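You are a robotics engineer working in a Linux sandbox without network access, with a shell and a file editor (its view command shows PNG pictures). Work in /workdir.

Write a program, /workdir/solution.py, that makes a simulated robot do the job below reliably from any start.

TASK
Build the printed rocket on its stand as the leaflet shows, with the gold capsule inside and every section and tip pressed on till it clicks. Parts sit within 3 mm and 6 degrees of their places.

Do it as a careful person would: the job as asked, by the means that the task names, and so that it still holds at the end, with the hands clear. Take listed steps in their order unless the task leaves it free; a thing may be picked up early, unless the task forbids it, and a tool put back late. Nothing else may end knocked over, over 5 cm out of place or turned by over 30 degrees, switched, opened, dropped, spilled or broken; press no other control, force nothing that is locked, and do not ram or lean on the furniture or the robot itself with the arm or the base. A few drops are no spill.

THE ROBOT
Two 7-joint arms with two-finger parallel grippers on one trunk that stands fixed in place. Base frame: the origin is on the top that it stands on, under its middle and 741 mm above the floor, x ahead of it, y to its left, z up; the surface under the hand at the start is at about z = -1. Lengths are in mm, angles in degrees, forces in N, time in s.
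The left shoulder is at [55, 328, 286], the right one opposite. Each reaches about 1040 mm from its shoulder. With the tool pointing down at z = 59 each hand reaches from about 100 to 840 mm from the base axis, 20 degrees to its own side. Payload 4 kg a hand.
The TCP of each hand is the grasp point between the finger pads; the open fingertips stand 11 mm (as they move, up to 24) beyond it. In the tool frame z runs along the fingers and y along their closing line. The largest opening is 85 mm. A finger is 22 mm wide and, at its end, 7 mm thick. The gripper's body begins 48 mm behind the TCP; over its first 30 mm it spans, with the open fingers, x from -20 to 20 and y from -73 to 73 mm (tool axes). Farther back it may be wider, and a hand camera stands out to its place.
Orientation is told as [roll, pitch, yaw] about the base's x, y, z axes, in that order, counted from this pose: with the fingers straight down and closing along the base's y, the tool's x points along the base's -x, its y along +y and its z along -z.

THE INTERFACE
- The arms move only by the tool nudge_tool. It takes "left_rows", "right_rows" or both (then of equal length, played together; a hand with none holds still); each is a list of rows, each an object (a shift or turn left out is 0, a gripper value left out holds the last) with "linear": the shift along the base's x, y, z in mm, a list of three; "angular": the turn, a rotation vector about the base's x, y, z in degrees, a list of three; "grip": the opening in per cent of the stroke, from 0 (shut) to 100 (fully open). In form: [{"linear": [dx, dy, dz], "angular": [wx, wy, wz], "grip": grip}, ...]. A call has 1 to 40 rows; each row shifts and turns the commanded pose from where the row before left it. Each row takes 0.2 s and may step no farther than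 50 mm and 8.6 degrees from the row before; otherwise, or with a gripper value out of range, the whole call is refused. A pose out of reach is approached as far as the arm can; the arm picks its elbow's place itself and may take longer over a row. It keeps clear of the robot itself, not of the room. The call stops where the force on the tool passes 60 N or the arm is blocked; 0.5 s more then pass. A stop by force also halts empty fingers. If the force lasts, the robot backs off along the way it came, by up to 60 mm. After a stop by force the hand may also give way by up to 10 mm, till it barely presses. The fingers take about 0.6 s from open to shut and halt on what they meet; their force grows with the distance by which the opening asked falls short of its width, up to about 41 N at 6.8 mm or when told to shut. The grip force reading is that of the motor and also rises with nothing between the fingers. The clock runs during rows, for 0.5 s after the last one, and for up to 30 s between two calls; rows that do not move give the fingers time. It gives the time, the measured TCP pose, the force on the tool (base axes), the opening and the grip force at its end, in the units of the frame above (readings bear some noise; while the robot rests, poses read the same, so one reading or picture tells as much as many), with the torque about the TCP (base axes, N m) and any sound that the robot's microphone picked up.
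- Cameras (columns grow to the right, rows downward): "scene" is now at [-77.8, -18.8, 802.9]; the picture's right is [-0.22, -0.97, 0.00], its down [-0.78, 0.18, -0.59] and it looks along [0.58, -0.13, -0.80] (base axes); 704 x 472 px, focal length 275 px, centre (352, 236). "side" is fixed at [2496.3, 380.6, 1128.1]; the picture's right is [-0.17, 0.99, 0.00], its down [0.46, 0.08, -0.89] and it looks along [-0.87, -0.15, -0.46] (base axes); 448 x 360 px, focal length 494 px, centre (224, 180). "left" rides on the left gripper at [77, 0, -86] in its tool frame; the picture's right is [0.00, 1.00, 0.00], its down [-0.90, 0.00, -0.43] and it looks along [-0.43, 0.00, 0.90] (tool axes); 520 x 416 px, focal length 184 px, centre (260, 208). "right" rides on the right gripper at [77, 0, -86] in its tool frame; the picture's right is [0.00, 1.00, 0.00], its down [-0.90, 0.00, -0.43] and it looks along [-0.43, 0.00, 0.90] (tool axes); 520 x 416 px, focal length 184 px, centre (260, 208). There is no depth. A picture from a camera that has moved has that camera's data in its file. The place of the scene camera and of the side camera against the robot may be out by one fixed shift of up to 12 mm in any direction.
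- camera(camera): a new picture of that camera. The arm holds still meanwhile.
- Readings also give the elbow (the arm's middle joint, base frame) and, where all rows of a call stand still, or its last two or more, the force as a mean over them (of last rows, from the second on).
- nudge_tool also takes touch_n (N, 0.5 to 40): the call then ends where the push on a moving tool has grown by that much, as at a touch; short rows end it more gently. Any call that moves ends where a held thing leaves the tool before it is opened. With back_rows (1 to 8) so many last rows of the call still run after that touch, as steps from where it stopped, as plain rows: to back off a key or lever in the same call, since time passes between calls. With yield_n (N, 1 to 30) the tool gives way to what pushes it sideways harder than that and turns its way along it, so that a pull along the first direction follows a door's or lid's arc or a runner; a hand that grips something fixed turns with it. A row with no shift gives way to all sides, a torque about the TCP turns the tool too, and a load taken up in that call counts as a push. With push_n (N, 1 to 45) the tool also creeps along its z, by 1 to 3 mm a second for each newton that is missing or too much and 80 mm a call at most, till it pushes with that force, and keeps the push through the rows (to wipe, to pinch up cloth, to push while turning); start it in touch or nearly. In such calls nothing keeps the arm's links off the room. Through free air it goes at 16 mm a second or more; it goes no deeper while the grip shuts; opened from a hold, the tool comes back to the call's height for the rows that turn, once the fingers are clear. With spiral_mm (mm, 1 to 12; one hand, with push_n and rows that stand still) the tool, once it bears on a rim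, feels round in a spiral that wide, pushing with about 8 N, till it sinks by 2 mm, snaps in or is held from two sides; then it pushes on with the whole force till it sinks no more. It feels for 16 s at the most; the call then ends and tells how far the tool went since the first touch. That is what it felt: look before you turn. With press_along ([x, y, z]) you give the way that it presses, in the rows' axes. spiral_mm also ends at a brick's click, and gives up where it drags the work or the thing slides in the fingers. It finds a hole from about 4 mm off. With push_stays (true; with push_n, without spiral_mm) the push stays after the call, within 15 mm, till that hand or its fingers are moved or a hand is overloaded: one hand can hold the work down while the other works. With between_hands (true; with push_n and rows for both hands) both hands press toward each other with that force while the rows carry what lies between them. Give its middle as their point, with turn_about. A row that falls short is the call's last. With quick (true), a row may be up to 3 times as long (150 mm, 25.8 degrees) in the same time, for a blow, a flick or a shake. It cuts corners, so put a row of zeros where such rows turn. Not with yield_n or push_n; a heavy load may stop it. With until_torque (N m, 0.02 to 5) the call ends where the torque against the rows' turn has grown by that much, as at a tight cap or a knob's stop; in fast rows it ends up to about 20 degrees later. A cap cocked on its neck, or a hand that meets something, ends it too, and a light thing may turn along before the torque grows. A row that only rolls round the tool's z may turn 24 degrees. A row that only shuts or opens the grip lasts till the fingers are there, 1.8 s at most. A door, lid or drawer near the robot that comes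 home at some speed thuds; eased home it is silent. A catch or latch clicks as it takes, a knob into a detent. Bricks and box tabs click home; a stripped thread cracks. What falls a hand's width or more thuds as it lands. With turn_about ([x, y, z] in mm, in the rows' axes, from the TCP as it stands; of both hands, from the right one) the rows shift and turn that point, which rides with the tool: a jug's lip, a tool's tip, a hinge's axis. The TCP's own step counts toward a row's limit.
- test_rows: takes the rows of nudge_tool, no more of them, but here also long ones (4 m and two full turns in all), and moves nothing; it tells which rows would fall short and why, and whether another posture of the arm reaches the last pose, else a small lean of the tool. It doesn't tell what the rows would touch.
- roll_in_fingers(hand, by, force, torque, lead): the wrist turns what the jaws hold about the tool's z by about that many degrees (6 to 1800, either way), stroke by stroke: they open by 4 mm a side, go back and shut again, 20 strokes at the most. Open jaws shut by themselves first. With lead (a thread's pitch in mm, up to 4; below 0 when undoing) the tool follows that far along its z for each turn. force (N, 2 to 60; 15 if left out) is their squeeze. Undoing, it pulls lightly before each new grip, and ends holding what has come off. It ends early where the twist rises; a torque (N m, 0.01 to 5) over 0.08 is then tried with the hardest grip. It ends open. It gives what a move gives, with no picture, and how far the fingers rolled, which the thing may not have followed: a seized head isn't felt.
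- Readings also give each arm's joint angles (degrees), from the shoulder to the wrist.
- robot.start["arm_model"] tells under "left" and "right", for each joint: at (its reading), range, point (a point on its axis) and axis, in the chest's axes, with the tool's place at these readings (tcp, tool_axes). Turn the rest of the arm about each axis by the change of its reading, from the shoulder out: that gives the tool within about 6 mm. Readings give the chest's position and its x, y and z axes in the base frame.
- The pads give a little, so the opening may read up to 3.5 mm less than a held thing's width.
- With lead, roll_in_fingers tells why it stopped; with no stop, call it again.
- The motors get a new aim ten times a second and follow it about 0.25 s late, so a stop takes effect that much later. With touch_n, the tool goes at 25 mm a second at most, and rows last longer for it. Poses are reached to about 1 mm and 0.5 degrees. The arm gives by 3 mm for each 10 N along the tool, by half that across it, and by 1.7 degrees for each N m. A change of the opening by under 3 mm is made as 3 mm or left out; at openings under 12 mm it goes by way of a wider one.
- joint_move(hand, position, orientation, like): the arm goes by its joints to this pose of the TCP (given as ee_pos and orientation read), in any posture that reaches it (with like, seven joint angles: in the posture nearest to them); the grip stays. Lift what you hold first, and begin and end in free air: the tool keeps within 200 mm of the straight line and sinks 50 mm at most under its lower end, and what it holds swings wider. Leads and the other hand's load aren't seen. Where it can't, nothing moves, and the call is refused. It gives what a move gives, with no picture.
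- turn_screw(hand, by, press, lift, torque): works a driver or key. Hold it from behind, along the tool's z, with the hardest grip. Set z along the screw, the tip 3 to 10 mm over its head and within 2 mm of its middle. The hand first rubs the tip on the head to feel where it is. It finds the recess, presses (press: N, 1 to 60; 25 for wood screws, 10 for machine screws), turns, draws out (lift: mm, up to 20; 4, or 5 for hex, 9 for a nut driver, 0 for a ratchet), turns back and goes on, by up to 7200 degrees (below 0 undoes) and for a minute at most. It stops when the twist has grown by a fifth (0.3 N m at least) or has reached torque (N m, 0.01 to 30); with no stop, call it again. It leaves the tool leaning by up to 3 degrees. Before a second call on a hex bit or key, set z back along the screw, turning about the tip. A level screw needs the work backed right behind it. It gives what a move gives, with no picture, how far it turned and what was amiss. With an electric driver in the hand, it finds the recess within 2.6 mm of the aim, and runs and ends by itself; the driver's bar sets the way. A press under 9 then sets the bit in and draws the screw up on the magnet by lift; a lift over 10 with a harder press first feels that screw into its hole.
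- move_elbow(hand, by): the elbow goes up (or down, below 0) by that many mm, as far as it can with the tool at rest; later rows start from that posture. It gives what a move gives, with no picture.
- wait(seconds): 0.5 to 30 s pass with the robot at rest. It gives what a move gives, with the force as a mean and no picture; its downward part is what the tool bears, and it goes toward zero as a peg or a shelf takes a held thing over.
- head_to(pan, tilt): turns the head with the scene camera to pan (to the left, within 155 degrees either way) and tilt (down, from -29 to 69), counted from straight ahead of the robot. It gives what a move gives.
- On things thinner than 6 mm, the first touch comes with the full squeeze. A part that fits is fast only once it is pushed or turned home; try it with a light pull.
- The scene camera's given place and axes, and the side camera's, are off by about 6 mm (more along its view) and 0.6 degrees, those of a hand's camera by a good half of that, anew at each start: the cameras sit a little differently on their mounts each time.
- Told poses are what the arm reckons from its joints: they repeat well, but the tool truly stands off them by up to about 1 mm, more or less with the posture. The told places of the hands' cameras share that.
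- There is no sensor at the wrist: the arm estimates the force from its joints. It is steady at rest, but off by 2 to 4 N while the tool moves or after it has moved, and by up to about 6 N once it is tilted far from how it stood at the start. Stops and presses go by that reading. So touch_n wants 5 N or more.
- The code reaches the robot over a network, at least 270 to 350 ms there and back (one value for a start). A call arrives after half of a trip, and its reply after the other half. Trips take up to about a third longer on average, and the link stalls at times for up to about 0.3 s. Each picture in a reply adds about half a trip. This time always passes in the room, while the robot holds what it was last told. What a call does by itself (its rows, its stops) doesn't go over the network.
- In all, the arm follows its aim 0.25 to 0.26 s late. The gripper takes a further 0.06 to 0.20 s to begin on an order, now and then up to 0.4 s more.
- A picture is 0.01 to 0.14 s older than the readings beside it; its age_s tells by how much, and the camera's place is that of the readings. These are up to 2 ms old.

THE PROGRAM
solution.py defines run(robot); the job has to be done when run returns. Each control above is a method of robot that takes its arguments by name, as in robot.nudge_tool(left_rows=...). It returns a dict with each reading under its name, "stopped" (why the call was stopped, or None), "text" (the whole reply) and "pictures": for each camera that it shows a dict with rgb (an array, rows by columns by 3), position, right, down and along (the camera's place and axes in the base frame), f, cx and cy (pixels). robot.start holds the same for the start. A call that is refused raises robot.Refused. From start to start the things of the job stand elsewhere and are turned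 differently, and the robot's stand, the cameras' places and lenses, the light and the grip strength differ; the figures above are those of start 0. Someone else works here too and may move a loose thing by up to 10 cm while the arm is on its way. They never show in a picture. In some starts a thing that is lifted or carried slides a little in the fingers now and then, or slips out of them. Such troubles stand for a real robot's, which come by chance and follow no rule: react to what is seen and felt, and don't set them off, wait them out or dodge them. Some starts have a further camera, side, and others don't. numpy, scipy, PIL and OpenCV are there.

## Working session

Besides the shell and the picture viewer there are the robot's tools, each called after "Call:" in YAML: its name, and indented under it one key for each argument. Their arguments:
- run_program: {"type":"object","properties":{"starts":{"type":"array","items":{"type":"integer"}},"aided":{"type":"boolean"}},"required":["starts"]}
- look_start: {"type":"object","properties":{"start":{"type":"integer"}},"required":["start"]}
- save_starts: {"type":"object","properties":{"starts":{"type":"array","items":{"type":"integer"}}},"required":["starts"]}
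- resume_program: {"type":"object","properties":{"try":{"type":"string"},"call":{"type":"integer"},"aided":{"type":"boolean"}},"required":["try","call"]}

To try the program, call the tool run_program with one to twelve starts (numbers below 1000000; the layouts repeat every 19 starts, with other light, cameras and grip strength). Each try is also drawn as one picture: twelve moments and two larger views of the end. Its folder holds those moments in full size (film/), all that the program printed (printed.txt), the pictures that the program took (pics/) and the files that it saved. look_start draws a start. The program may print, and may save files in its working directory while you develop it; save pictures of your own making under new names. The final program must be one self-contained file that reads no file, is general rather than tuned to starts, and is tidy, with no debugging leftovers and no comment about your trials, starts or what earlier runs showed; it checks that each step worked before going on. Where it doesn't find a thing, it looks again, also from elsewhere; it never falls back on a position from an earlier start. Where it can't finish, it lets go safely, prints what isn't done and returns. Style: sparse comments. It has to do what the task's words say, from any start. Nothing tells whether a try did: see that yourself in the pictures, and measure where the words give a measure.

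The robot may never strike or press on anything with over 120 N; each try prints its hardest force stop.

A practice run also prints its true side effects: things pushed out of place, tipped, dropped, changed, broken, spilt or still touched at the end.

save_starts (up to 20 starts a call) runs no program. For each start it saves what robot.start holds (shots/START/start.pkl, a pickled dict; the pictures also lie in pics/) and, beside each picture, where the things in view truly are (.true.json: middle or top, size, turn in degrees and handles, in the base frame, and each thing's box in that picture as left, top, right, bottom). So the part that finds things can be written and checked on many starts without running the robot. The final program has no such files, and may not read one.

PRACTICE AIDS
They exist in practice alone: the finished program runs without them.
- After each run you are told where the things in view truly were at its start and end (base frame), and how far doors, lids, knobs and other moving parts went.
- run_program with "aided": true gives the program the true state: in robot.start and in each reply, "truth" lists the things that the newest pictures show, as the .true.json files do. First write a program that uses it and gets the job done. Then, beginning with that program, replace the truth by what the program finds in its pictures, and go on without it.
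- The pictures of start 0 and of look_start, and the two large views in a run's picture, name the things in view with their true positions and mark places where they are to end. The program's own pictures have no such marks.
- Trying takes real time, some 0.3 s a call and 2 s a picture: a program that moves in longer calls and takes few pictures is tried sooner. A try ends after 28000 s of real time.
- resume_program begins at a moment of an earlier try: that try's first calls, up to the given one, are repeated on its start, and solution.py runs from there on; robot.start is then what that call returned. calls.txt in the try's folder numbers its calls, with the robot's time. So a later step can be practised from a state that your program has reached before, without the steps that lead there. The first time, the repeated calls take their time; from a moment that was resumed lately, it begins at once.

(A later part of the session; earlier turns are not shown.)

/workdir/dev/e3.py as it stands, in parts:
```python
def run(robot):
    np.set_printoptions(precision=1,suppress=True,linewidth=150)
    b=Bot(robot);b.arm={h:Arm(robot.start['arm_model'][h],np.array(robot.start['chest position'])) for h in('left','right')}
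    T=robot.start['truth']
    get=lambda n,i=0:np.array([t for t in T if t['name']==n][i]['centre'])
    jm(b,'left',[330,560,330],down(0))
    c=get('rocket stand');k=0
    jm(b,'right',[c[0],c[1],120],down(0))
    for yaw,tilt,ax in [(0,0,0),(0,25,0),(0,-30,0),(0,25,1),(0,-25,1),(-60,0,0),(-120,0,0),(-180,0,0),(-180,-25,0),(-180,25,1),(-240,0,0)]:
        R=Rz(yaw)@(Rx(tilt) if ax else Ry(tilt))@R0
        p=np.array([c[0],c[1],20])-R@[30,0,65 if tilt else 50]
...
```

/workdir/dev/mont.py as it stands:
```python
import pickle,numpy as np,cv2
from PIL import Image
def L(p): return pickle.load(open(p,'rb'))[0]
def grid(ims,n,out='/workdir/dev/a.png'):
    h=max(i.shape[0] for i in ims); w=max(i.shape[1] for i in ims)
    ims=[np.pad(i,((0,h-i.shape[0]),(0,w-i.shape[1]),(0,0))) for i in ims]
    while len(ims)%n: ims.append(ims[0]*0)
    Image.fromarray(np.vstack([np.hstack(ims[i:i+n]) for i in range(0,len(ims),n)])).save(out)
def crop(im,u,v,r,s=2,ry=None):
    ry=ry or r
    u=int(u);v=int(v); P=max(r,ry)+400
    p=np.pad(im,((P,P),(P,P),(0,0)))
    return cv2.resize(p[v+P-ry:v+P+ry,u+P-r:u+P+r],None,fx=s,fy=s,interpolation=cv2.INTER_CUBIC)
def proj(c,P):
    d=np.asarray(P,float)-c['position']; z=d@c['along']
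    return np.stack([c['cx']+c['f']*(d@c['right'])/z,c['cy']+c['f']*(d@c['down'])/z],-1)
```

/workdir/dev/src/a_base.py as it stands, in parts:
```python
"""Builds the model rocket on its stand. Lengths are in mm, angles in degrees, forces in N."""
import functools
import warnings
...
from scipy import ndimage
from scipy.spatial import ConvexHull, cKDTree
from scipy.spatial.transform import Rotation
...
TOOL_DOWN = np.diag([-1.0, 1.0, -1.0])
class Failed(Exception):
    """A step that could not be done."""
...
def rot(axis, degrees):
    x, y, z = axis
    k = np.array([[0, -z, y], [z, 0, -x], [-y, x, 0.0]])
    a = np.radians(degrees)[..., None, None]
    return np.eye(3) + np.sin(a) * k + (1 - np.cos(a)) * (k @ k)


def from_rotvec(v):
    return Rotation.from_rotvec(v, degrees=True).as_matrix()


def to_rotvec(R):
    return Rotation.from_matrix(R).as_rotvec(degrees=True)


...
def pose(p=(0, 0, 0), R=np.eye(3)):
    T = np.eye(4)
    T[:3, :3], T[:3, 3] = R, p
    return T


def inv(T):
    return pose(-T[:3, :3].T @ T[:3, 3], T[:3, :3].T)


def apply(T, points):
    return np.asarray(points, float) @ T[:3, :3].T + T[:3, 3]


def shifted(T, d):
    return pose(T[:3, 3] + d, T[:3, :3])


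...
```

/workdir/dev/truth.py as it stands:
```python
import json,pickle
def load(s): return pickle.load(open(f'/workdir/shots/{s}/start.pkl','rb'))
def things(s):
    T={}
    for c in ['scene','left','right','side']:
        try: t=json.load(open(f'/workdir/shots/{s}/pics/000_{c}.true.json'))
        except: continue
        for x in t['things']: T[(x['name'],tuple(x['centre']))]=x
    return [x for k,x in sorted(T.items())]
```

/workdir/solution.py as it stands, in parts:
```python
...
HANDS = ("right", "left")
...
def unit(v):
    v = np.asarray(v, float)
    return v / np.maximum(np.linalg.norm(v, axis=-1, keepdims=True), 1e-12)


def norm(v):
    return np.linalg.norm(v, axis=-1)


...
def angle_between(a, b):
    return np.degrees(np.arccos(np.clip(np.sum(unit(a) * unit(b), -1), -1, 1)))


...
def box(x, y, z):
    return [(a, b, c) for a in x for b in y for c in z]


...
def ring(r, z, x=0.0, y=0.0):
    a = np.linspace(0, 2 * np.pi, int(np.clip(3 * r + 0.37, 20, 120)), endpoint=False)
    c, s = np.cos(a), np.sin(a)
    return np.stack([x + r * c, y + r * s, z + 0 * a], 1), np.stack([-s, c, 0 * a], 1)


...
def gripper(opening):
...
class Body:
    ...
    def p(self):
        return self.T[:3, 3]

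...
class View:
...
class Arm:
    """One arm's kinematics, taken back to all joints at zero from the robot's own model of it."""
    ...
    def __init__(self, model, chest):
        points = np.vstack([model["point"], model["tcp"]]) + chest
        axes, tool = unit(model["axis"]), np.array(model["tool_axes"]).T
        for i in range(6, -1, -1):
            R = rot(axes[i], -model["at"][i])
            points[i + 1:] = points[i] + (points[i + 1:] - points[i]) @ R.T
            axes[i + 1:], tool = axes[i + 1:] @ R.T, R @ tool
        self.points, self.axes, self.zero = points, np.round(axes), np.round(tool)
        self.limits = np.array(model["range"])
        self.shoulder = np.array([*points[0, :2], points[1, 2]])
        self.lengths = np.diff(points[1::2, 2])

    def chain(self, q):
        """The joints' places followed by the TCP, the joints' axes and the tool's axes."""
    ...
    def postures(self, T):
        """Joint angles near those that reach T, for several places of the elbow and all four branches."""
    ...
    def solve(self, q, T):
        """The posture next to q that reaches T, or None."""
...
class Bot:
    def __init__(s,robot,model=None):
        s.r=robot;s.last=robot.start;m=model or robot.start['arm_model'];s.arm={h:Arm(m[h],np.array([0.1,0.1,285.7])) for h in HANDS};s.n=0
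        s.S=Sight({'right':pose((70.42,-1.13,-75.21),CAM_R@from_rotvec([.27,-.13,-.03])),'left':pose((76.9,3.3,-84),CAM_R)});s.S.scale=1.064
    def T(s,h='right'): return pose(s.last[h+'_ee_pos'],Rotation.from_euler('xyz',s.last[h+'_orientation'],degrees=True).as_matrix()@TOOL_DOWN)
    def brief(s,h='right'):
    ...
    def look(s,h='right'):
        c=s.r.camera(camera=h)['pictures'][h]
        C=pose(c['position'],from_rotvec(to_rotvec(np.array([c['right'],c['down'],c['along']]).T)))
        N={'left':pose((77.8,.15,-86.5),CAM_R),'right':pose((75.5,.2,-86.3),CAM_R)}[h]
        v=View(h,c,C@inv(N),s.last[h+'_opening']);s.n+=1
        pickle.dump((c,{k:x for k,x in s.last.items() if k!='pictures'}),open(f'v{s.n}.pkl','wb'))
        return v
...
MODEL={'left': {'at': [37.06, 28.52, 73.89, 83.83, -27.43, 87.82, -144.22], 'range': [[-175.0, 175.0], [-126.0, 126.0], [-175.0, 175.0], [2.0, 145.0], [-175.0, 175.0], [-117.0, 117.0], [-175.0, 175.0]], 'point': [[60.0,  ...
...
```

View /workdir/runs/008_start15/film.png

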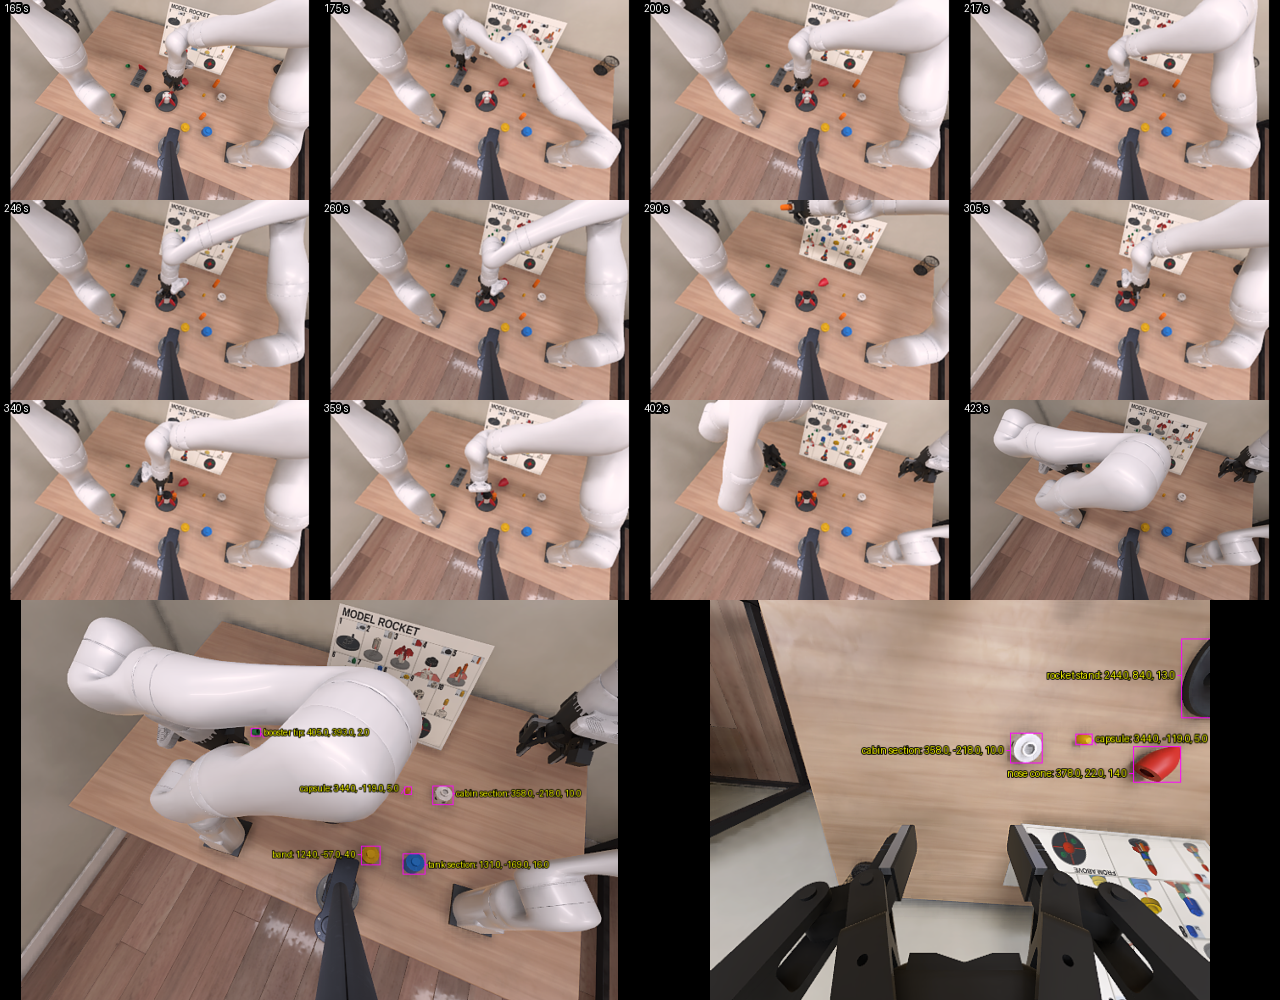

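```bash
cd /workdir/dev; python3 - <<'EOF'
exec(open('../solution.py').read())
import glob
A={h:Arm(MODEL[h],np.array([0,0,285.7])) for h in HANDS}
def dense(P): return np.concatenate([np.linspace(P[...,i,:],P[...,i+1,:],8,axis=-2) for i in range(7)],-2)
Lp=dense(A['left'].chain(np.array([26.1,6.0,78.0,100.5,-5.9,78.2,-127.0]))[0])
for tag,a,b in [('ref',[-24.3,34.3,-77.,94.3,-146.1,-79.1,-128.7],[18.89,28.69,-38.49,97.98,-73.06,-11.92,-40.87]),('ok',[-24.3,34.3,-77.,94.3,-146.1,-79.1,-128.7],[-3.7,28.7,-59.9,90.3,-117.7,-49.9,-76.1]),
 ('ref',[-3.7,28.7,-59.9,90.3,-117.7,-49.9,-76.1],[18.89,28.69,-38.49,97.98,-73.06,-11.92,-40.87]),('ref',[17.6,29.3,-40.5,98.1,-72.5,-12.9,-40.6],[45.6,19.65,-11.75,90.78,-30.32,35.52,-7.65]),
 ('ref',[17.6,29.3,-40.5,98.1,-72.5,-12.9,-40.6],[31.6,24.47,-26.12,94.44,-51.41,11.31,-24.12]),('ok',[31.6,24.47,-26.12,94.44,-51.41,11.31,-24.12],[45.6,19.65,-11.75,90.78,-30.32,35.52,-7.65]),('ok',[45.6,19.65,-11.75,90.78,-30.32,35.52,-7.65],[62.07,23.07,0.02,101.66,-0.01,55.27,46.95])]:
    q=np.linspace(a,b,9);P,_,R=A['right'].chain(q)
    print(tag,'dist',norm(dense(P)[:,:,None]-Lp).min((1,2)).round(),'tilt',angle_between(R[:,:,2],-Z).round(),P[[0,-1],7].round().tolist())
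def swivel(a,q):
    P=a.chain(np.array(q))[0];n=unit(P[5]-a.shoulder);u=unit(Z-n*n[2]);e=P[3]-a.shoulder;return np.degrees(np.arctan2(e@np.cross(n,u),e@u))
for run in('006','007'):
  for f in sorted(glob.glob(f'../runs/{run}_start15/v*.pkl'),key=lambda p:int(p.split('/v')[-1][:-4]))[:11]:
    c,r=pickle.load(open(f,'rb'));print(r['right_ee_pos'],r['right_joint angles'],round(swivel(A['right'],r['right_joint angles'])))
EOF
```

```text
ref dist [595. 576. 557. 538. 519. 500. 482. 464. 442.] tilt [ 0. 11. 22. 32. 41. 49. 55. 59. 60.] [[430.0, -171.0, 272.0], [537.0, 184.0, 351.0]]
ok dist [595. 585. 574. 564. 554. 543. 532. 522. 511.] tilt [ 0.  5. 11. 16. 21. 26. 31. 36. 41.] [[430.0, -171.0, 272.0], [604.0, -31.0, 351.0]]
ref dist [511. 503. 494. 486. 478. 470. 462. 454. 442.] tilt [41. 46. 50. 54. 57. 59. 60. 61. 60.] [[604.0, -31.0, 351.0], [537.0, 184.0, 351.0]]
ref dist [443. 408. 374. 346. 325. 312. 302. 284. 273.] tilt [61. 62. 62. 61. 59. 56. 53. 48. 43.] [[537.0, 184.0, 350.0], [324.0, 233.0, 350.0]]
ref dist [443. 426. 408. 390. 374. 359. 346. 334. 325.] tilt [61. 61. 62. 62. 62. 62. 61. 60. 59.] [[537.0, 184.0, 350.0], [421.0, 259.0, 374.0]]
ok dist [325. 317. 312. 309. 302. 292. 284. 277. 273.] tilt [59. 58. 56. 55. 53. 51. 48. 46. 43.] [[421.0, 259.0, 374.0], [324.0, 233.0, 350.0]]
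ok dist [273. 269. 270. 274. 281. 292. 307. 326. 332.] tilt [43. 38. 33. 28. 22. 17. 11.  6.  0.] [[324.0, 233.0, 350.0], [257.0, 45.0, 184.0]]
[243.5, 83.9, 89.3] [30.8, 51.5, -60.2, 101.1, 51.5, 60.1, 129.5] 45
[442.6, 204.8, 82.6] [36.7, 69.4, -57.3, 50.3, 53.2, 80.1, 162.2] 54
[242.9, 82.9, 87.1] [38.4, 43.7, -44.0, 101.7, 38.5, 50.9, 100.1] 31
[243.8, 84.3, 83.1] [38.7, 44.1, -43.5, 101.7, 38.8, 50.3, 99.4] 30
[243.0, 82.7, 96.3] [37.4, 43.1, -45.1, 101.2, 37.5, 52.1, 101.0] 31
[298.3, 296.5, 83.8] [68.8, 61.3, -1.0, 46.3, 1.0, 72.1, 14.4] 3
[209.0, 100.3, 118.5] [71.7, 32.0, 1.5, 101.2, -1.1, 46.4, -95.7] 0
[210.2, 100.2, 114.6] [72.1, 32.7, 1.8, 100.6, -0.7, 46.8, -96.1] 0
[209.4, 99.7, 113.7] [72.1, 32.7, 1.7, 100.8, -0.6, 46.6, -95.8] 0
[209.7, 100.7, 65.0] [71.7, 37.8, 0.7, 103.1, 0.6, 39.1, -97.4] 1
[209.8, 100.2, 118.3] [71.3, 32.3, 0.6, 100.5, 0.1, 47.2, -96.7] 1
[408.0, 286.3, 84.6] [60.8, 70.0, 1.7, 26.4, -1.6, 83.6, -155.9] 3
[260.9, 118.3, 115.2] [64.9, 36.5, -1.2, 92.9, 0.9, 50.9, -3.0] 2
[262.3, 119.4, 114.6] [65.0, 36.6, -1.1, 92.8, 1.2, 50.7, -2.9] 2
[260.6, 119.0, 114.5] [65.1, 36.5, -1.3, 93.0, 1.2, 50.6, -3.1] 2
[261.3, 118.5, 114.4] [64.9, 36.5, -1.4, 93.2, 1.3, 50.5, -3.1] 2
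[263.3, 118.2, 113.6] [64.6, 36.6, -1.5, 93.0, 1.4, 50.5, -3.0] 2
[288.9, 213.7, 60.8] [44.4, 62.5, -51.1, 71.1, -132.1, -67.9, -37.1] 45
[243.3, 83.7, 106.2] [30.5, 49.2, -60.5, 100.7, -130.8, -60.8, -49.1] 44
[244.3, 84.8, 89.9] [31.2, 50.4, -58.8, 101.6, -129.1, -58.5, -50.1] 43
[245.7, 84.1, 131.6] [29.6, 47.0, -61.9, 98.8, -133.8, -63.6, -46.4] 43
[428.9, -170.5, 115.6] [-17.0, 45.1, -64.3, 109.6, -131.4, -58.2, -140.4] 43
```

```bash
cd /workdir/dev; python3 -c "
from mont import *
from truth import *
ims=[]
for s in range(19):
    d=load(s);p=d['pictures']
    print(s,'side' in p,d['left_ee_pos'],d['left_elbow'],d['right_ee_pos'],d['right_elbow'],d['left_joint angles'][:3],d['right_joint angles'][:3])
    if 'side' in p: ims.append(cv2.putText(p['side']['rgb'].copy(),str(s),(5,25),0,.9,(255,0,0),2))
grid(ims[:8]+ims[-4:],4)"
```

```text
0 True [373.9, 335.4, 244.4] [142.0, 148.9, 656.9] [519.0, -161.6, 240.0] [286.9, -353.9, 639.2] [-117.7, -27.3, -87.9] [-4.3, 33.4, -41.0]
1 True [427.0, 171.8, 329.3] [169.3, 343.0, 692.0] [481.0, -253.6, 269.2] [263.0, -476.9, 623.9] [-3.6, 15.6, -35.5] [-33.5, 37.5, -75.3]
2 True [364.0, 257.6, 390.4] [61.0, 176.9, 678.1] [482.7, -249.9, 308.9] [235.9, -443.1, 651.1] [-94.1, -20.5, -77.2] [-30.0, 30.6, -66.8]
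3 True [168.3, 328.6, 244.2] [-141.0, 334.9, 655.0] [461.3, -289.5, 271.6] [255.9, -528.1, 601.0] [-0.1, -28.6, 0.0] [-42.9, 42.4, -88.1]
4 True [364.0, 257.7, 390.3] [71.9, 145.1, 663.8] [507.3, -194.3, 239.8] [277.9, -389.1, 641.2] [-96.9, -25.3, -73.1] [-13.3, 33.1, -49.3]
5 False [364.0, 257.7, 244.4] [119.9, 67.0, 609.0] [496.9, -455.3, 313.2] [245.0, -270.0, 659.0] [-105.0, -39.0, -76.9] [20.4, 26.8, 58.3]
6 True [364.0, 257.7, 390.2] [74.3, 142.1, 662.1] [458.9, -290.7, 253.3] [248.9, -520.9, 610.0] [-97.2, -25.8, -72.7] [-43.0, 40.5, -83.6]
7 True [365.6, 88.2, 343.6] [138.8, 301.0, 697.9] [478.4, -258.4, 258.1] [260.0, -478.0, 625.0] [23.7, 11.8, -18.1] [-34.2, 37.0, -74.1]
8 False [363.9, 257.7, 390.4] [63.1, 169.1, 674.8] [484.6, -247.4, 297.9] [242.1, -443.1, 647.9] [-94.7, -21.6, -76.2] [-29.3, 31.3, -66.2]
9 True [168.5, 328.8, 244.2] [-142.0, 335.1, 654.8] [488.5, -239.1, 304.5] [244.1, -434.0, 649.9] [0.0, -28.6, 0.0] [-27.0, 30.8, -64.2]
10 True [543.3, 7.5, 284.6] [303.0, 209.8, 608.2] [445.9, -412.5, 244.4] [211.0, -237.7, 668.0] [27.4, 40.3, -14.4] [34.4, 24.1, 65.6]
11 True [373.6, 335.2, 244.4] [144.0, 144.0, 654.0] [532.5, -397.1, 239.3] [289.0, -210.1, 618.1] [-117.7, -28.1, -87.2] [29.7, 37.1, 65.5]
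12 True [536.9, 84.5, 314.7] [292.0, 281.2, 634.1] [481.2, -253.2, 293.4] [261.0, -477.9, 625.2] [13.4, 34.6, -27.9] [-33.9, 37.2, -77.9]
13 True [499.3, 335.7, 319.0] [191.9, 302.0, 684.0] [427.2, -336.1, 318.9] [183.1, -535.1, 631.9] [14.6, 18.4, 21.8] [-56.1, 35.5, -92.8]
14 True [376.0, -3.6, 269.0] [211.1, 248.1, 670.1] [443.2, -401.9, 240.2] [204.9, -234.1, 669.0] [30.4, 24.5, -24.0] [36.4, 23.6, 65.7]
15 True [489.1, 392.3, 328.5] [231.1, 214.0, 652.9] [371.2, -60.4, 302.4] [156.8, -276.0, 691.9] [37.1, 28.5, 73.9] [31.8, 15.4, -11.8]
16 True [445.8, 114.1, 313.2] [217.2, 323.0, 675.9] [431.6, -331.2, 321.6] [186.0, -528.0, 635.0] [5.0, 22.4, -36.0] [-54.6, 34.7, -91.2]
17 True [364.1, 257.7, 389.7] [86.9, 114.9, 646.9] [434.6, -149.8, 261.8] [206.9, -336.8, 680.0] [-99.7, -30.1, -69.3] [-0.2, 20.9, -35.6]
18 True [363.5, 257.3, 244.2] [108.1, 90.1, 628.2] [464.3, -282.4, 340.1] [209.1, -467.0, 655.1] [-103.8, -34.7, -80.7] [-39.8, 29.6, -75.8]
```

View /workdir/dev/a.png

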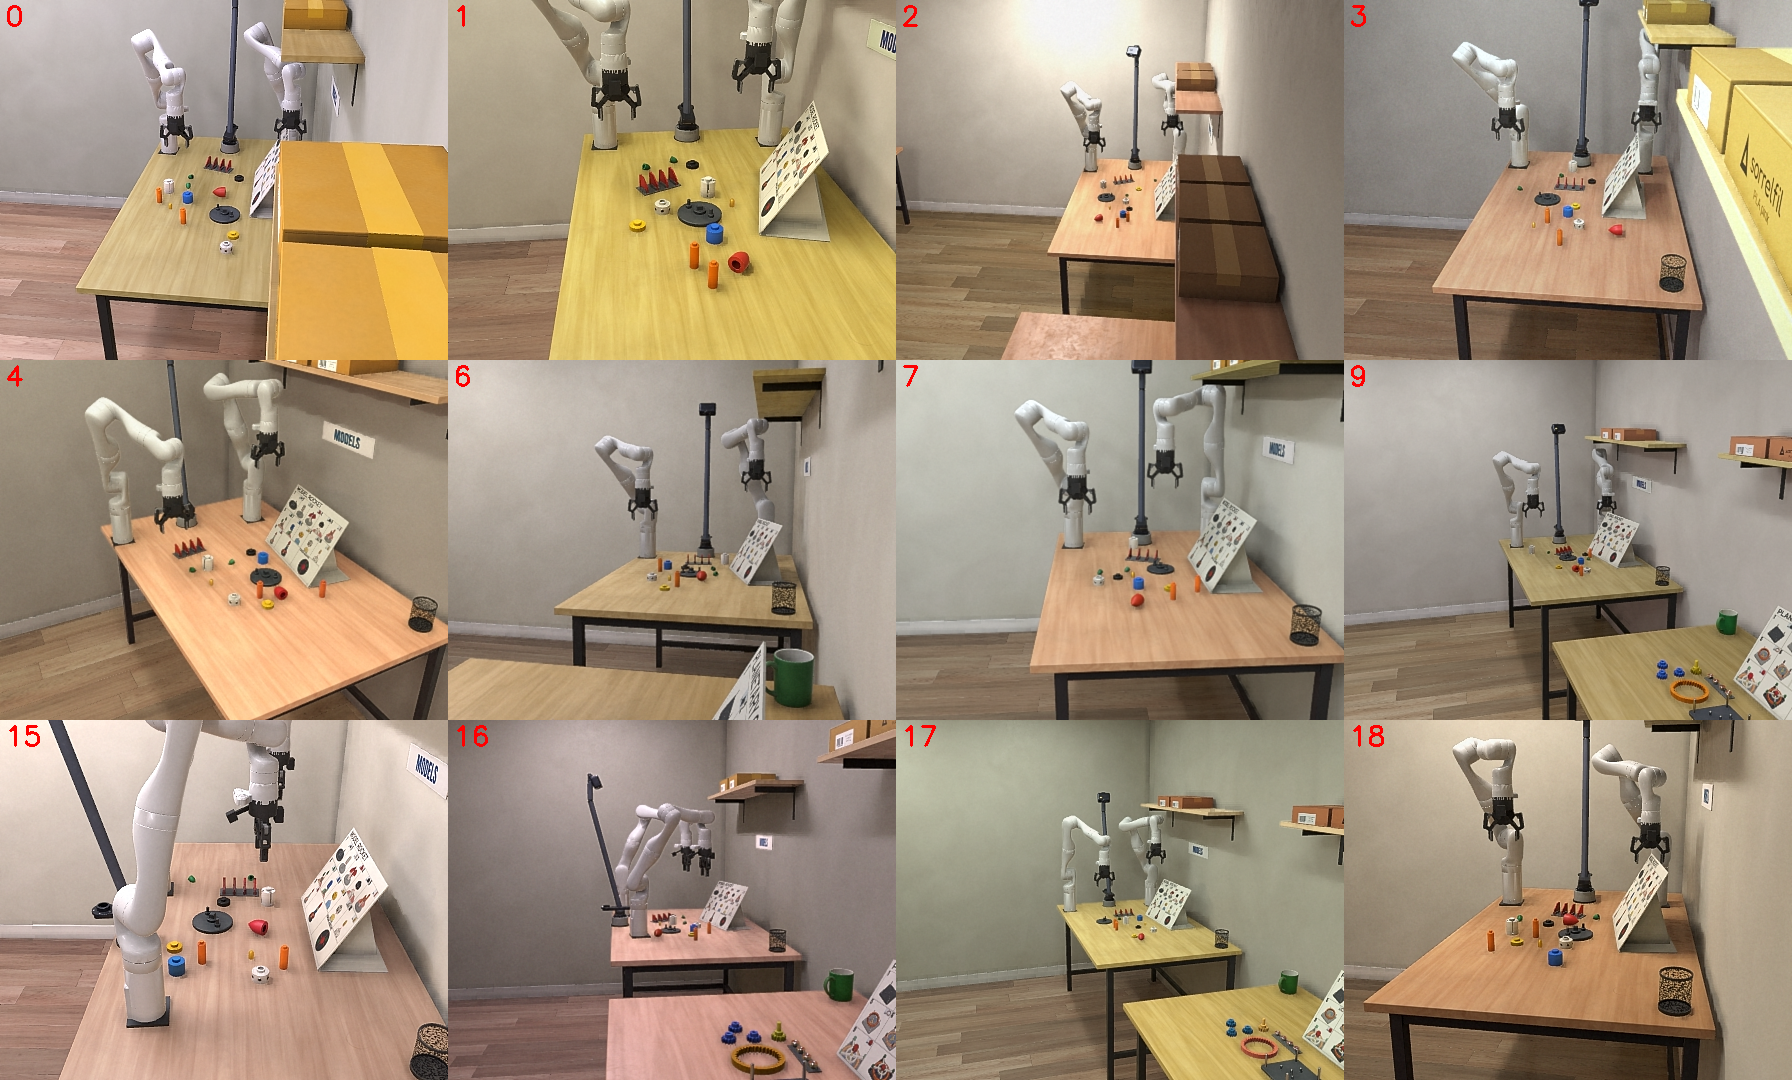

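Call:
save_starts:
  starts: [19,20,21,22,23,24,25,26,27,28,29,30,31,32,33,34,35,36,37,38]

```text
shots/19: start.pkl, pics/000_scene.true.json, pics/000_right.true.json, pics/000_left.true.json, pics/000_side.true.json
shots/20: start.pkl, pics/000_scene.true.json, pics/000_right.true.json, pics/000_left.true.json, pics/000_side.true.json
shots/21: start.pkl, pics/000_scene.true.json, pics/000_right.true.json, pics/000_left.true.json, pics/000_side.true.json
shots/22: start.pkl, pics/000_scene.true.json, pics/000_right.true.json, pics/000_left.true.json, pics/000_side.true.json
shots/23: start.pkl, pics/000_scene.true.json, pics/000_right.true.json, pics/000_left.true.json, pics/000_side.true.json
shots/24: start.pkl, pics/000_scene.true.json, pics/000_right.true.json, pics/000_left.true.json
shots/25: start.pkl, pics/000_scene.true.json, pics/000_right.true.json, pics/000_left.true.json
shots/26: start.pkl, pics/000_scene.true.json, pics/000_right.true.json, pics/000_left.true.json, pics/000_side.true.json
shots/27: start.pkl, pics/000_scene.true.json, pics/000_right.true.json, pics/000_left.true.json, pics/000_side.true.json
shots/28: start.pkl, pics/000_scene.true.json, pics/000_right.true.json, pics/000_left.true.json, pics/000_side.true.json
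shots/29: start.pkl, pics/000_scene.true.json, pics/000_right.true.json, pics/000_left.true.json, pics/000_side.true.json
shots/30: start.pkl, pics/000_scene.true.json, pics/000_right.true.json, pics/000_left.true.json, pics/000_side.true.json
shots/31: start.pkl, pics/000_scene.true.json, pics/000_right.true.json, pics/000_left.true.json, pics/000_side.true.json
shots/32: start.pkl, pics/000_scene.true.json, pics/000_right.true.json, pics/000_left.true.json, pics/000_side.true.json
shots/33: start.pkl, pics/000_scene.true.json, pics/000_right.true.json, pics/000_left.true.json, pics/000_side.true.json
shots/34: start.pkl, pics/000_scene.true.json, pics/000_right.true.json, pics/000_left.true.json, pics/000_side.true.json
shots/35: start.pkl, pics/000_scene.true.json, pics/000_right.true.json, pics/000_left.true.json
shots/36: start.pkl, pics/000_scene.true.json, pics/000_right.true.json, pics/000_left.true.json, pics/000_side.true.json
shots/37: start.pkl, pics/000_scene.true.json, pics/000_right.true.json, pics/000_left.true.json, pics/000_side.true.json
shots/38: start.pkl, pics/000_scene.true.json, pics/000_right.true.json, pics/000_left.true.json, pics/000_side.true.json
```

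```bash
cd /workdir/dev; python3 -c "
from mont import *
grid([cv2.resize(L(f'../runs/005_start15/mast{i}.pkl')['rgb'],None,fx=1.5,fy=1.5) for i in (1,2)],2)
for i in (1,2): c=L(f'../runs/005_start15/mast{i}.pkl');print(c['position'],proj(c,[[0,0,0],[0,0,100],[60,0,100],[0,60,100],[0,-60,100]]).round()*1.5)"
```

```text
[ 2.807e+02 -2.000e-01  2.006e+02] [[390.  373.5]
 [390.  295.5]
 [390.  319.5]
 [445.5 295.5]
 [334.5 295.5]]
[2.801e+02 2.000e-01 3.510e+02] [[391.5 348. ]
 [390.  301.5]
 [390.  336. ]
 [435.  301.5]
 [346.5 301.5]]
```

View /workdir/dev/a.png

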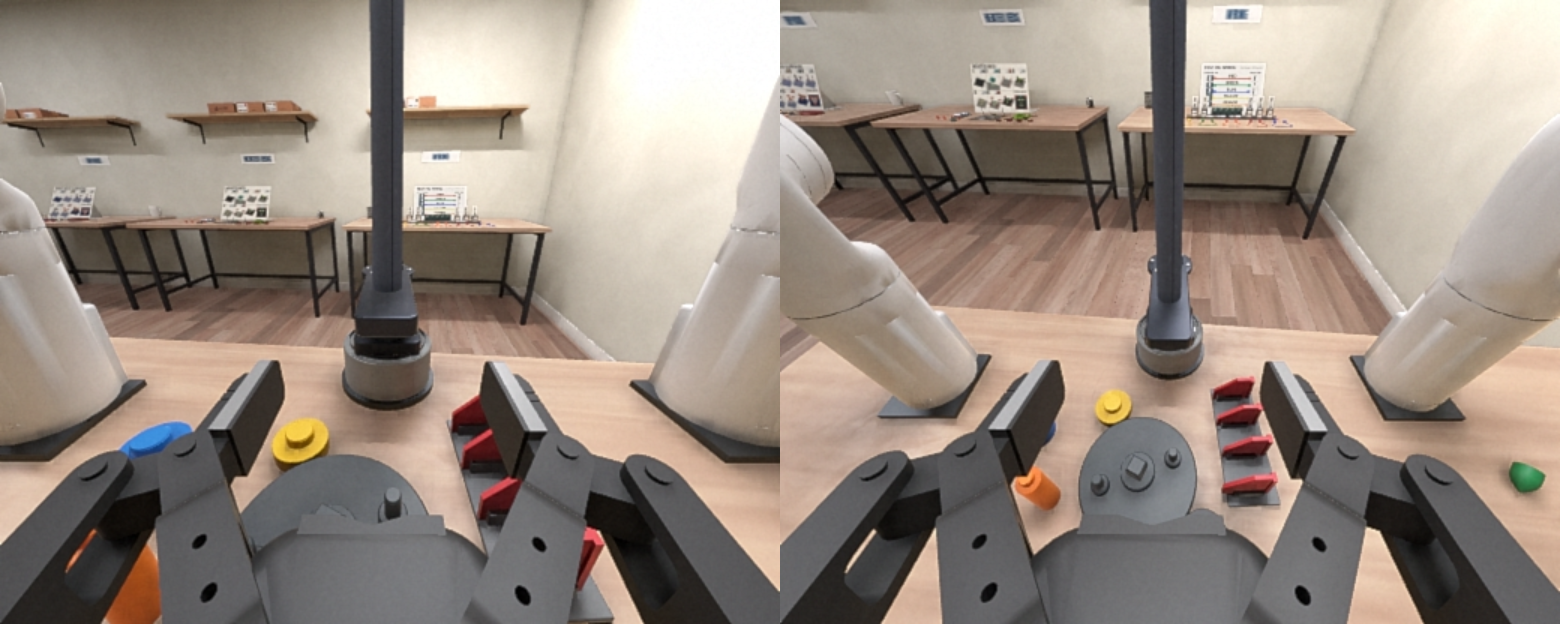

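```bash
cd /workdir/dev; cat > src/f_space.py <<'EOF'


# ---------------------------------------------------------------- free space

def disc(x, y, r, z=0.0):
    return ring(1, 0)[0] * r + (x, y, z)


def surface(blocks, spacing):
    points = []
    for block in blocks:
        hull = ConvexHull(block)
        for corners in hull.points[hull.simplices]:
            n = int(norm(corners - np.roll(corners, 1, 0)).max() / spacing) + 1
            points += [corners] + [np.array([(i, j, n - i - j) for i in range(n + 1) for j in range(n + 1 - i)]) @ corners / n]
    points = np.vstack(points)
    return points[np.unique(np.round(points / (0.7 * spacing)), axis=0, return_index=True)[1]]


@functools.lru_cache(None)
def hand_points(opening):
    """Points on the fingers and on the rest of the hand, with its camera, in the tool frame."""
    palm, pad, link, other_pad, other_link = gripper(opening).pieces
    rest = [palm, link, other_link, box((38, 96), (-22, 22), (-125, -70)), box((-57, -38), (-25, 25), (-118, -72)),
            box((0, 92), (-47, 47), (-178, -132))]
    return np.vstack([pad, other_pad, surface([pad, other_pad], 5)]), np.vstack([*rest, surface(rest, 16)])


class Space:
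    """Heights of what stands on the table, widened by three margins, inside an outline that keeps off the walls."""

    CORNER, SIZE, MARGINS, CEILING = np.array([-300, -800]), 1600, (1, 7, 18), 765

    def __init__(self, floor, solids, outline):
        self.maps = np.full((3, self.SIZE, self.SIZE), floor, np.float32)
        for solid in sorted(solids, key=lambda s: s[:, 2].max()):
            hull, top = cv2.convexHull(np.int32((solid[:, :2] - self.CORNER)[:, ::-1] * 16)), max(floor, solid[:, 2].max())
            for heights, margin in zip(self.maps, self.MARGINS):
                cv2.fillConvexPoly(heights, hull, float(top), shift=4)
                cv2.polylines(heights, [hull], True, float(top), 2 * margin, shift=4)
        self.outline = ConvexHull(outline[:, :2]).equations

    def height(self, points, level):
        i = np.clip(np.rint(points[..., :2] - self.CORNER).astype(int), 0, self.SIZE - 1)
        return self.maps[level, i[..., 0], i[..., 1]]

    def above(self, points, level):
        return (points[..., 2] - self.height(points, level)).min(-1)

    def within(self, points):
        return np.minimum(-(points[..., :2] @ self.outline[:, :2].T + self.outline[:, 2]).max((-1, -2)),
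                          self.CEILING - points[..., 2].max(-1))
EOF
cat > src/g_rig.py <<'EOF'


# ---------------------------------------------------------------- moving the robot

def tool_axes(yaw, lean=0.0):
    """Fingers down, closing level; a lean above zero points them toward the camera's side and raises it."""
    return rot(Z, yaw) @ rot(Y, lean) @ TOOL_DOWN


def spine(arm, q):
    """Points along the middle of the upper arm (7), the forearm (7) and the wrist and hand (6)."""
    p = arm.chain(q)[0]
    return np.concatenate([np.linspace(p[..., a, :], p[..., b, :], n, axis=-2)[..., skip:, :]
                           for a, b, n, skip in ((1, 3, 9, 2), (3, 5, 8, 1), (5, 7, 7, 1))], -2)


class Rig:
    """The robot's controls, with collision-checked travel."""

    SPOKES = unit([(x, y, z) for x in (-1, 0, 1) for y in (-1, 0, 1) for z in (-1, 0) if x or y or z] + [Z])

    def __init__(self, robot):
        self.robot, self.last = robot, robot.start
        chest = np.array(robot.start["chest position"])
        self.arms = {h: Arm(robot.start["arm_model"][h], chest) for h in HANDS}
        self.mounts = {}
        for h in HANDS:
            model = robot.start["arm_model"][h]
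            tool = pose(model["tcp"] + chest, from_rotvec(to_rotvec(np.array(model["tool_axes"]).T)))
            self.mounts[h] = inv(tool) @ self.camera_pose(robot.start["pictures"][h])
        self.random = np.random.default_rng(0)
        self.snapped = False

    @staticmethod
    def camera_pose(picture):
        return pose(picture["position"], from_rotvec(to_rotvec(np.array([picture[k] for k in ("right", "down", "along")]).T)))

    def joints(self, hand):
        return np.array(self.last[hand + "_joint angles"])

    def tool(self, hand):
        turn = Rotation.from_euler("xyz", self.last[hand + "_orientation"], degrees=True)
        return pose(self.last[hand + "_ee_pos"], turn.as_matrix() @ TOOL_DOWN)

    def opening(self, hand):
        return float(np.clip(self.last[hand + "_opening"], 0, 85))

    def force(self, hand):
        return np.array(self.last.get(hand + "_mean force", self.last[hand + "_contact_force"]))

    def view(self, hand, picture):
        return View(hand, picture, self.camera_pose(picture) @ inv(self.mounts[hand]), self.opening(hand))

    def look(self, hand):
        return self.view(hand, self.robot.camera(camera=hand)["pictures"][hand])

    def note(self, reply):
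        self.last = reply
        self.snapped |= any(word in str(reply.get("heard", "")) for word in ("snap", "click"))
        if reply["stopped"] and "left the" in reply["stopped"]:
            raise Failed(reply["stopped"])
        return reply["stopped"]

    def nudge(self, hand, rows, **options):
        """Gives why the rows were cut short, or None."""
        reply = self.robot.nudge_tool(**{hand + "_rows": rows}, **options)
        return self.note(reply) or next((line for line in reply["text"].split("\n") if line.startswith("stopped")), None)

    def line(self, hand, T, step=30.0, opening=None, settle=0, **options):
        start = self.tool(hand)
        shift, turn = T[:3, 3] - start[:3, 3], to_rotvec(T[:3, :3] @ start[:3, :3].T)
        n = int(np.clip(np.ceil(max(norm(shift) / step, norm(turn) / 7)), 1, 40 - settle))
        rows = [{"linear": (shift / n).tolist(), "angular": (turn / n).tolist()} for _ in range(n)] + [{}] * settle
        if opening is not None:
            rows[0]["grip"] = min(100.0, opening / 0.85)
        return self.nudge(hand, rows, **options)

    def shift(self, hand, by, step=30.0, **options):
        return self.line(hand, shifted(self.tool(hand), by), step, **options)

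    def grip(self, hand, opening):
        self.nudge(hand, [{"grip": min(100.0, opening / 0.85)}])

    def arm_clearance(self, hand, q, space):
        """Room left (mm) between the arm in postures q and the table's things, the walls and the robot itself."""
        arm, other = self.arms[hand], HANDS[hand == "right"]
        line = spine(arm, q)
        skin = (line[:, :17, None] + 52 * self.SPOKES).reshape(len(q), -1, 3)
        own = np.concatenate([line[:, :5], np.broadcast_to(np.linspace(arm.shoulder * (1, 1, 0), arm.shoulder, 5), (len(q), 5, 3))], 1)
        return np.min([space.above(skin, 2) - 8, space.within(skin),
                       norm(line[:, :, None] - spine(self.arms[other], self.joints(other))).min((1, 2)) - 150,
                       norm(line[:, 15:, None] - own[:, None]).min((1, 2)) - 135], 0)

    def posture(self, hand, T, space, lift=0.0, near=None):
        """The cost of the best way to hold the tool at T and to raise it by lift, and that raised posture."""
        arm, top = self.arms[hand], shifted(T, lift * Z)
        q, raised = arm.postures(T), arm.postures(top)
        if not len(q) or not len(raised):
            return np.inf, None
        margin = np.minimum(arm.margin(q), arm.margin(raised))
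        keep = (margin > 3) & (abs(q - raised).max(1) < 75)
        if not keep.any():
            return np.inf, None
        q, margin = q[keep], margin[keep]
        room = self.arm_clearance(hand, q, space)
        cost = (np.maximum(0, 25 - margin) + 0.1 * abs(np.tile(arm.SWIVELS, 4))[keep] + 0.06 * abs(q[:, 4])
                + 0.6 * np.maximum(0, 18 - abs(q[:, 5])) + 0.25 * np.maximum(0, 25 - room) + 1e3 * (room < -5)
                + 0.04 * abs(q - (self.joints(hand) if near is None else near)).max(1))
        for i in np.argsort(cost)[:3]:
            low = arm.solve(q[i], T) if cost[i] < 1e3 else None
            high = None if low is None else arm.solve(low, top)
            if high is not None:
                both = np.array([low, high])
                if arm.margin(both).min() > 4 and self.arm_clearance(hand, both, space).min() > 0:
                    return cost[i], high
        return np.inf, None

    def clearance(self, hand, q, space, load):
        points, _, R = self.arms[hand].chain(q)
        skin = points[:, 7:] + load @ np.swapaxes(R, 1, 2)
        return np.min([self.arm_clearance(hand, q, space), space.above(skin, 2) - 10, space.within(skin[:, ::3]),
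                       10 * (self.arms[hand].margin(q) - 3)], 0)

    def route(self, hand, goal, space, load):
        """Postures that lead to goal along free straight lines in joint space."""
        arm, start = self.arms[hand], self.joints(hand)
        nodes, checked = [start, goal], {}
        least = np.minimum(self.clearance(hand, np.array(nodes), space, load) - 2, 0)

        def free(i, j):
            if (i, j) not in checked:
                q = np.linspace(nodes[i], nodes[j], int(norm(nodes[i] - nodes[j]) / 3) + 2)
                allowed = np.linspace(*(least[k] if k < 2 else 0 for k in (i, j)), len(q))
                checked[i, j] = checked[j, i] = all((self.clearance(hand, q[s], space, load) >= allowed[s]).all()
                                                    for s in (slice(None, None, 5), slice(None)))
            return checked[i, j]

        for spread in (0, 0, 10, 20, 30, 45):
            while True:
                cost = norm(np.array(nodes)[:, None] - nodes) + 25
                for edge in (e for e in checked if not checked[e]):
                    cost[edge] = np.inf
                before = dijkstra(cost, indices=1, return_predecessors=True)[1]
                if before[0] < 0:
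                    break
                path = [0]
                while path[-1] != 1:
                    path.append(before[path[-1]])
                if all(free(i, j) for i, j in zip(path, path[1:])):
                    return [nodes[i] for i in path[1:]]
            for t, rise, pull in itertools.product((0, 0.3, 0.5, 0.7, 1), (70, 160), (0, 0.25)):
                q = start + t * (goal - start) + self.random.normal(0, spread, 7)
                T = arm.tool(q)
                q = arm.solve(q, shifted(T, rise * Z + pull * ((350, 0, 0) - T[:3, 3]) * (1, 1, 0)))
                if q is not None and min(norm(nodes - q)) > 1 and self.clearance(hand, q[None], space, load)[0] > 0:
                    nodes.append(q)
        raise Failed(f"no free way for the {hand} arm")

    def swing(self, hand, q):
        """One straight line in joint space, in pieces short enough for the robot to keep to it."""
        start, T = self.joints(hand), self.arms[hand].tool(q)
        track = self.arms[hand].chain(np.linspace(start, q, 12))[0][:, 7]
        size, sink = abs(q - start).max(), track[[0, -1], 2].min() - track[:, 2].min()
        if size < 95 and sink < 30 and norm(track - np.linspace(track[0], track[-1], 12)).max() < 130:
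            angles = Rotation.from_matrix(T[:3, :3] @ TOOL_DOWN.T).as_euler("xyz", degrees=True)
            try:
                stopped = self.note(self.robot.joint_move(hand=hand, position=T[:3, 3].tolist(),
                                                          orientation=angles.tolist(), like=q.tolist()))
            except self.robot.Refused:
                stopped = self.line(hand, T) if size < 10 else False
            if stopped:
                raise Failed(stopped)
            if stopped is None:
                return
        self.swing(hand, (start + q) / 2)
        self.swing(hand, q)

    def travel(self, hand, goal, space, held=()):
        load = np.vstack([*hand_points(round(self.opening(hand))), *held])
        for q in self.route(hand, goal, space, load):
            self.swing(hand, q)
EOF
sed -i 's/^import functools/import functools\nimport itertools/; s/^from scipy.spatial import ConvexHull/from scipy.sparse.csgraph import dijkstra\nfrom scipy.spatial import ConvexHull/' src/a_base.py
cat > rec.py <<'EOF'

# ---- dev recorder
import pickle, os, time
np.set_printoptions(precision=1,suppress=True,linewidth=170)
def _pack(r):
    r=dict(r)
    if 'pictures' in r: r['pictures']={k:{**p,'rgb':cv2.imencode('.png',p['rgb'])[1]} for k,p in r['pictures'].items() if k in HANDS}
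    return r
def _unpack(r):
    r=dict(r)
    if 'pictures' in r: r['pictures']={k:{**p,'rgb':cv2.imdecode(p['rgb'],1)} for k,p in r['pictures'].items()}
    return r
def read_log(path):
    out=[]
    with open(path,'rb') as f:
        while True:
            try: out.append(pickle.load(f))
            except EOFError: return out
class EndOfLog(BaseException): pass
class Rec:
    class Refused(Exception): pass
    def __init__(s,robot,log=None,upto=None,save='log.pkl'):
        s.robot=robot;s.old=read_log(log) if log else [];s.f=open(save,'wb') if save else None;s.n=0
        if upto is not None:
            k=[i for i,e in enumerate(s.old) if e[3]==upto][0];s.old=s.old[:k+1]
        e=s.old.pop(0) if s.old else ('start',{},_pack(robot.start),0)
        s.start=_unpack(e[2]);s.put(e)
    def put(s,e):
        if s.f: pickle.dump(e,s.f);s.f.flush()
    def __getattr__(s,name):
        def call(**k):
            if s.old:
                e=s.old.pop(0)
                if e[0]!=name: raise EndOfLog(f'diverged at {e[3]}: {name} vs {e[0]}')
            elif s.robot is None: raise EndOfLog('end')
            else:
                try: e=(name,k,_pack(getattr(s.robot,name)(**k)),s.n+1)
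                except s.robot.Refused as x: e=(name,k,str(x),s.n+1)
            s.n=e[3];s.put(e)
            if isinstance(e[2],str): print(f'  [{s.n}] refused {name}: {e[2]}');raise s.Refused(e[2])
            return _unpack(e[2])
        return call
EOF
cat > e7.py <<'EOF'
def run(robot):
    rig=Rig(Rec(robot))
    outline=np.vstack([disc(60,330,80),disc(60,-330,80),disc(330,300,100),disc(570,150,130),disc(570,-330,130),disc(250,-450,130),disc(-100,0,60)])
    fixed=[disc(0,0,70,130),np.vstack([disc(0,0,35,900),disc(-120,0,60,900)])]
    space=Space(285,fixed,outline)
    for h in HANDS[::-1]:
        z=rig.tool(h)[2,3]
        if z<325: rig.shift(h,(330-z)*Z)
    def best(h,poses):
        o=[(rig.posture(h,T,space),c) for T,c in poses if space.within(apply(T,hand_points(85)[1]))>0];(c,q),_=min(o,key=lambda o:o[0][0]+o[1]) if o else ((np.inf,None),0);return q
    q=best('left',[(pose((270,290,330),tool_axes(y)),0) for y in(0,-45,-90,-135,180)]);print('park',q);rig.travel('left',q,space);rig.look('left')
    for x,y in[(480,-270),(200,-220),(220,60),(520,60),(800,120),(820,-170)]:
        P=[]
        for lean in(0,15,30,45):
            for yaw in range(0,360,30):
                R=tool_axes(yaw,lean);d=R@unit((-.07,0,1));eye=np.array([x,y,0])+d/d[2]*425;T=pose(eye-R@(77,0,-86),R)
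                T[2,3]+=max(0,300-apply(T,np.vstack(hand_points(85)))[:,2].min())
                P.append((T,lean*.4))
        t=time.process_time();q=best('right',P)
        if q is None: print('none',x,y);continue
        T=rig.arms['right'].tool(q);t=time.process_time()-t;rig.travel('right',q,space);rig.look('right');print((x,y),q,T[:3,3],'lean %.0f'%angle_between(T[:3,2],-Z),'t %.1f'%t,rig.last['clock'],rig.robot.n)
EOF
cat > mk.sh <<'EOF'
#!/bin/bash
cd /workdir/dev; cat src/*.py rec.py "$@" > ../solution.py; python3 -c "exec(open('../solution.py').read())"
EOF
./mk.sh e7.py
cat > fake.py <<'EOF'
# kinematic stand-in for the robot, for planning checks
from truth import load,things
class Fake:
    class Refused(Exception): pass
    def __init__(s,n):
        s.start=load(n);s.state={k:v for k,v in s.start.items() if k not in('pictures','arm_model')};s.trace=[]
        s.arms={h:Arm(s.start['arm_model'][h],np.array(s.start['chest position'])) for h in HANDS}
    def set(s,h,q):
        T=s.arms[h].tool(q);s.state={**s.state,h+'_joint angles':q.tolist(),h+'_ee_pos':T[:3,3].tolist(),h+'_orientation':Rotation.from_matrix(T[:3,:3]@TOOL_DOWN.T).as_euler('xyz',degrees=True).tolist(),'text':''};return s.state
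    def joint_move(s,hand,position,orientation,like):
        q0=np.array(s.state[hand+'_joint angles']);s.trace.append((hand,q0,np.array(like)));s.state['clock']+=1.2+abs(q0-like).max()/20;return s.set(hand,np.array(like))
    def nudge_tool(s,left_rows=None,right_rows=None,**k):
        h='left' if left_rows else 'right';q=np.array(s.state[h+'_joint angles']);T=s.arms[h].tool(q)
        for r in left_rows or right_rows:
            T=pose(T[:3,3]+r.get('linear',0),from_rotvec(r.get('angular',(0,0,0)))@T[:3,:3]);p=s.arms[h].solve(q,T);q=q if p is None else p
            if 'grip' in r: s.state[h+'_opening']=r['grip']*.85
            s.state['clock']+=.2
        s.state['clock']+=.8
        return s.set(h,q)
    def camera(s,camera): return {'pictures':s.start['pictures']}
EOF
python3 - <<'EOF'
import os;os.chdir('/workdir/dev')
exec(open('../solution.py').read());exec(open('fake.py').read())
for n in(0,3,10,15): print(n);run(Fake(n))
EOF
```

```text
0
park [ -74.1  -28.5  -47.9  112.3  -20.7   87.9 -149.3]
(480, -270) [  2.3  18.2   0.   78.5  -0.   83.3 117.7] [ 503.6 -310.9  339. ] lean 0 t 0.1 9.145709363781805 6
(200, -220) [-24.7  15.6 -53.4  94.3   5.2  89.6 150.2] [ 334.7 -220.   322. ] lean 15 t 0.1 13.020182420478664 8
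(220, 60) [ 61.9  17.9   0.   79.   -0.   83.1 118.2] [267.2  60.  339. ] lean 0 t 0.1 18.54743323684242 10
(520, 60) [38.5 35.6  0.  50.6 -0.  93.8 21.5] [496.4  19.1 339. ] lean 0 t 0.1 25.781269760582944 13
(800, 120) [32.2 25.  -0.  80.6  1.6 44.5 -3. ] [600.    4.5 315. ] lean 30 t 0.0 29.444623025956798 15
(820, -170) [ 22.9  15.4  -0.   94.7  16.6  43.1 -32.4] [ 589.1 -170.   315. ] lean 30 t 0.0 32.11371466020706 17
3
park [-74.1 -28.5 -47.9 112.3 -20.7  87.9 -59.3]Traceback (most recent call last):
  File "<stdin>", line 3, in <module>
  File "<string>", line 750, in run
  File "<string>", line 696, in travel
  File "<string>", line 673, in route
Failed: no free way for the left arm
```

```bash
cd /workdir/dev; python3 - <<'EOF'
s=open('e7.py').read()
s=s.replace("disc(-100,0,60)])","disc(-100,0,60)]+[disc(*p[:2],60) for h in HANDS for p in spine(rig.arms[h],rig.joints(h))])")
open('e7.py','w').write(s)
EOF
./mk.sh e7.py; python3 - <<'EOF' | grep -v '^(' 
import os;os.chdir('/workdir/dev')
exec(open('../solution.py').read());exec(open('fake.py').read())
for n in range(19):
    t=time.time();f=Fake(n);run(f);print(n,len(f.trace),round(f.state['clock']),round(time.time()-t,1))
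EOF
```

```text
park [ -74.1  -28.5  -47.9  112.3  -20.7   87.9 -149.3]
0 8 32 0.7
park [-74.1 -28.5 -47.9 112.3 -20.7  87.9  30.7]Traceback (most recent call last):
  File "<stdin>", line 4, in <module>
  File "<string>", line 750, in run
  File "<string>", line 696, in travel
  File "<string>", line 673, in route
Failed: no free way for the left arm
```

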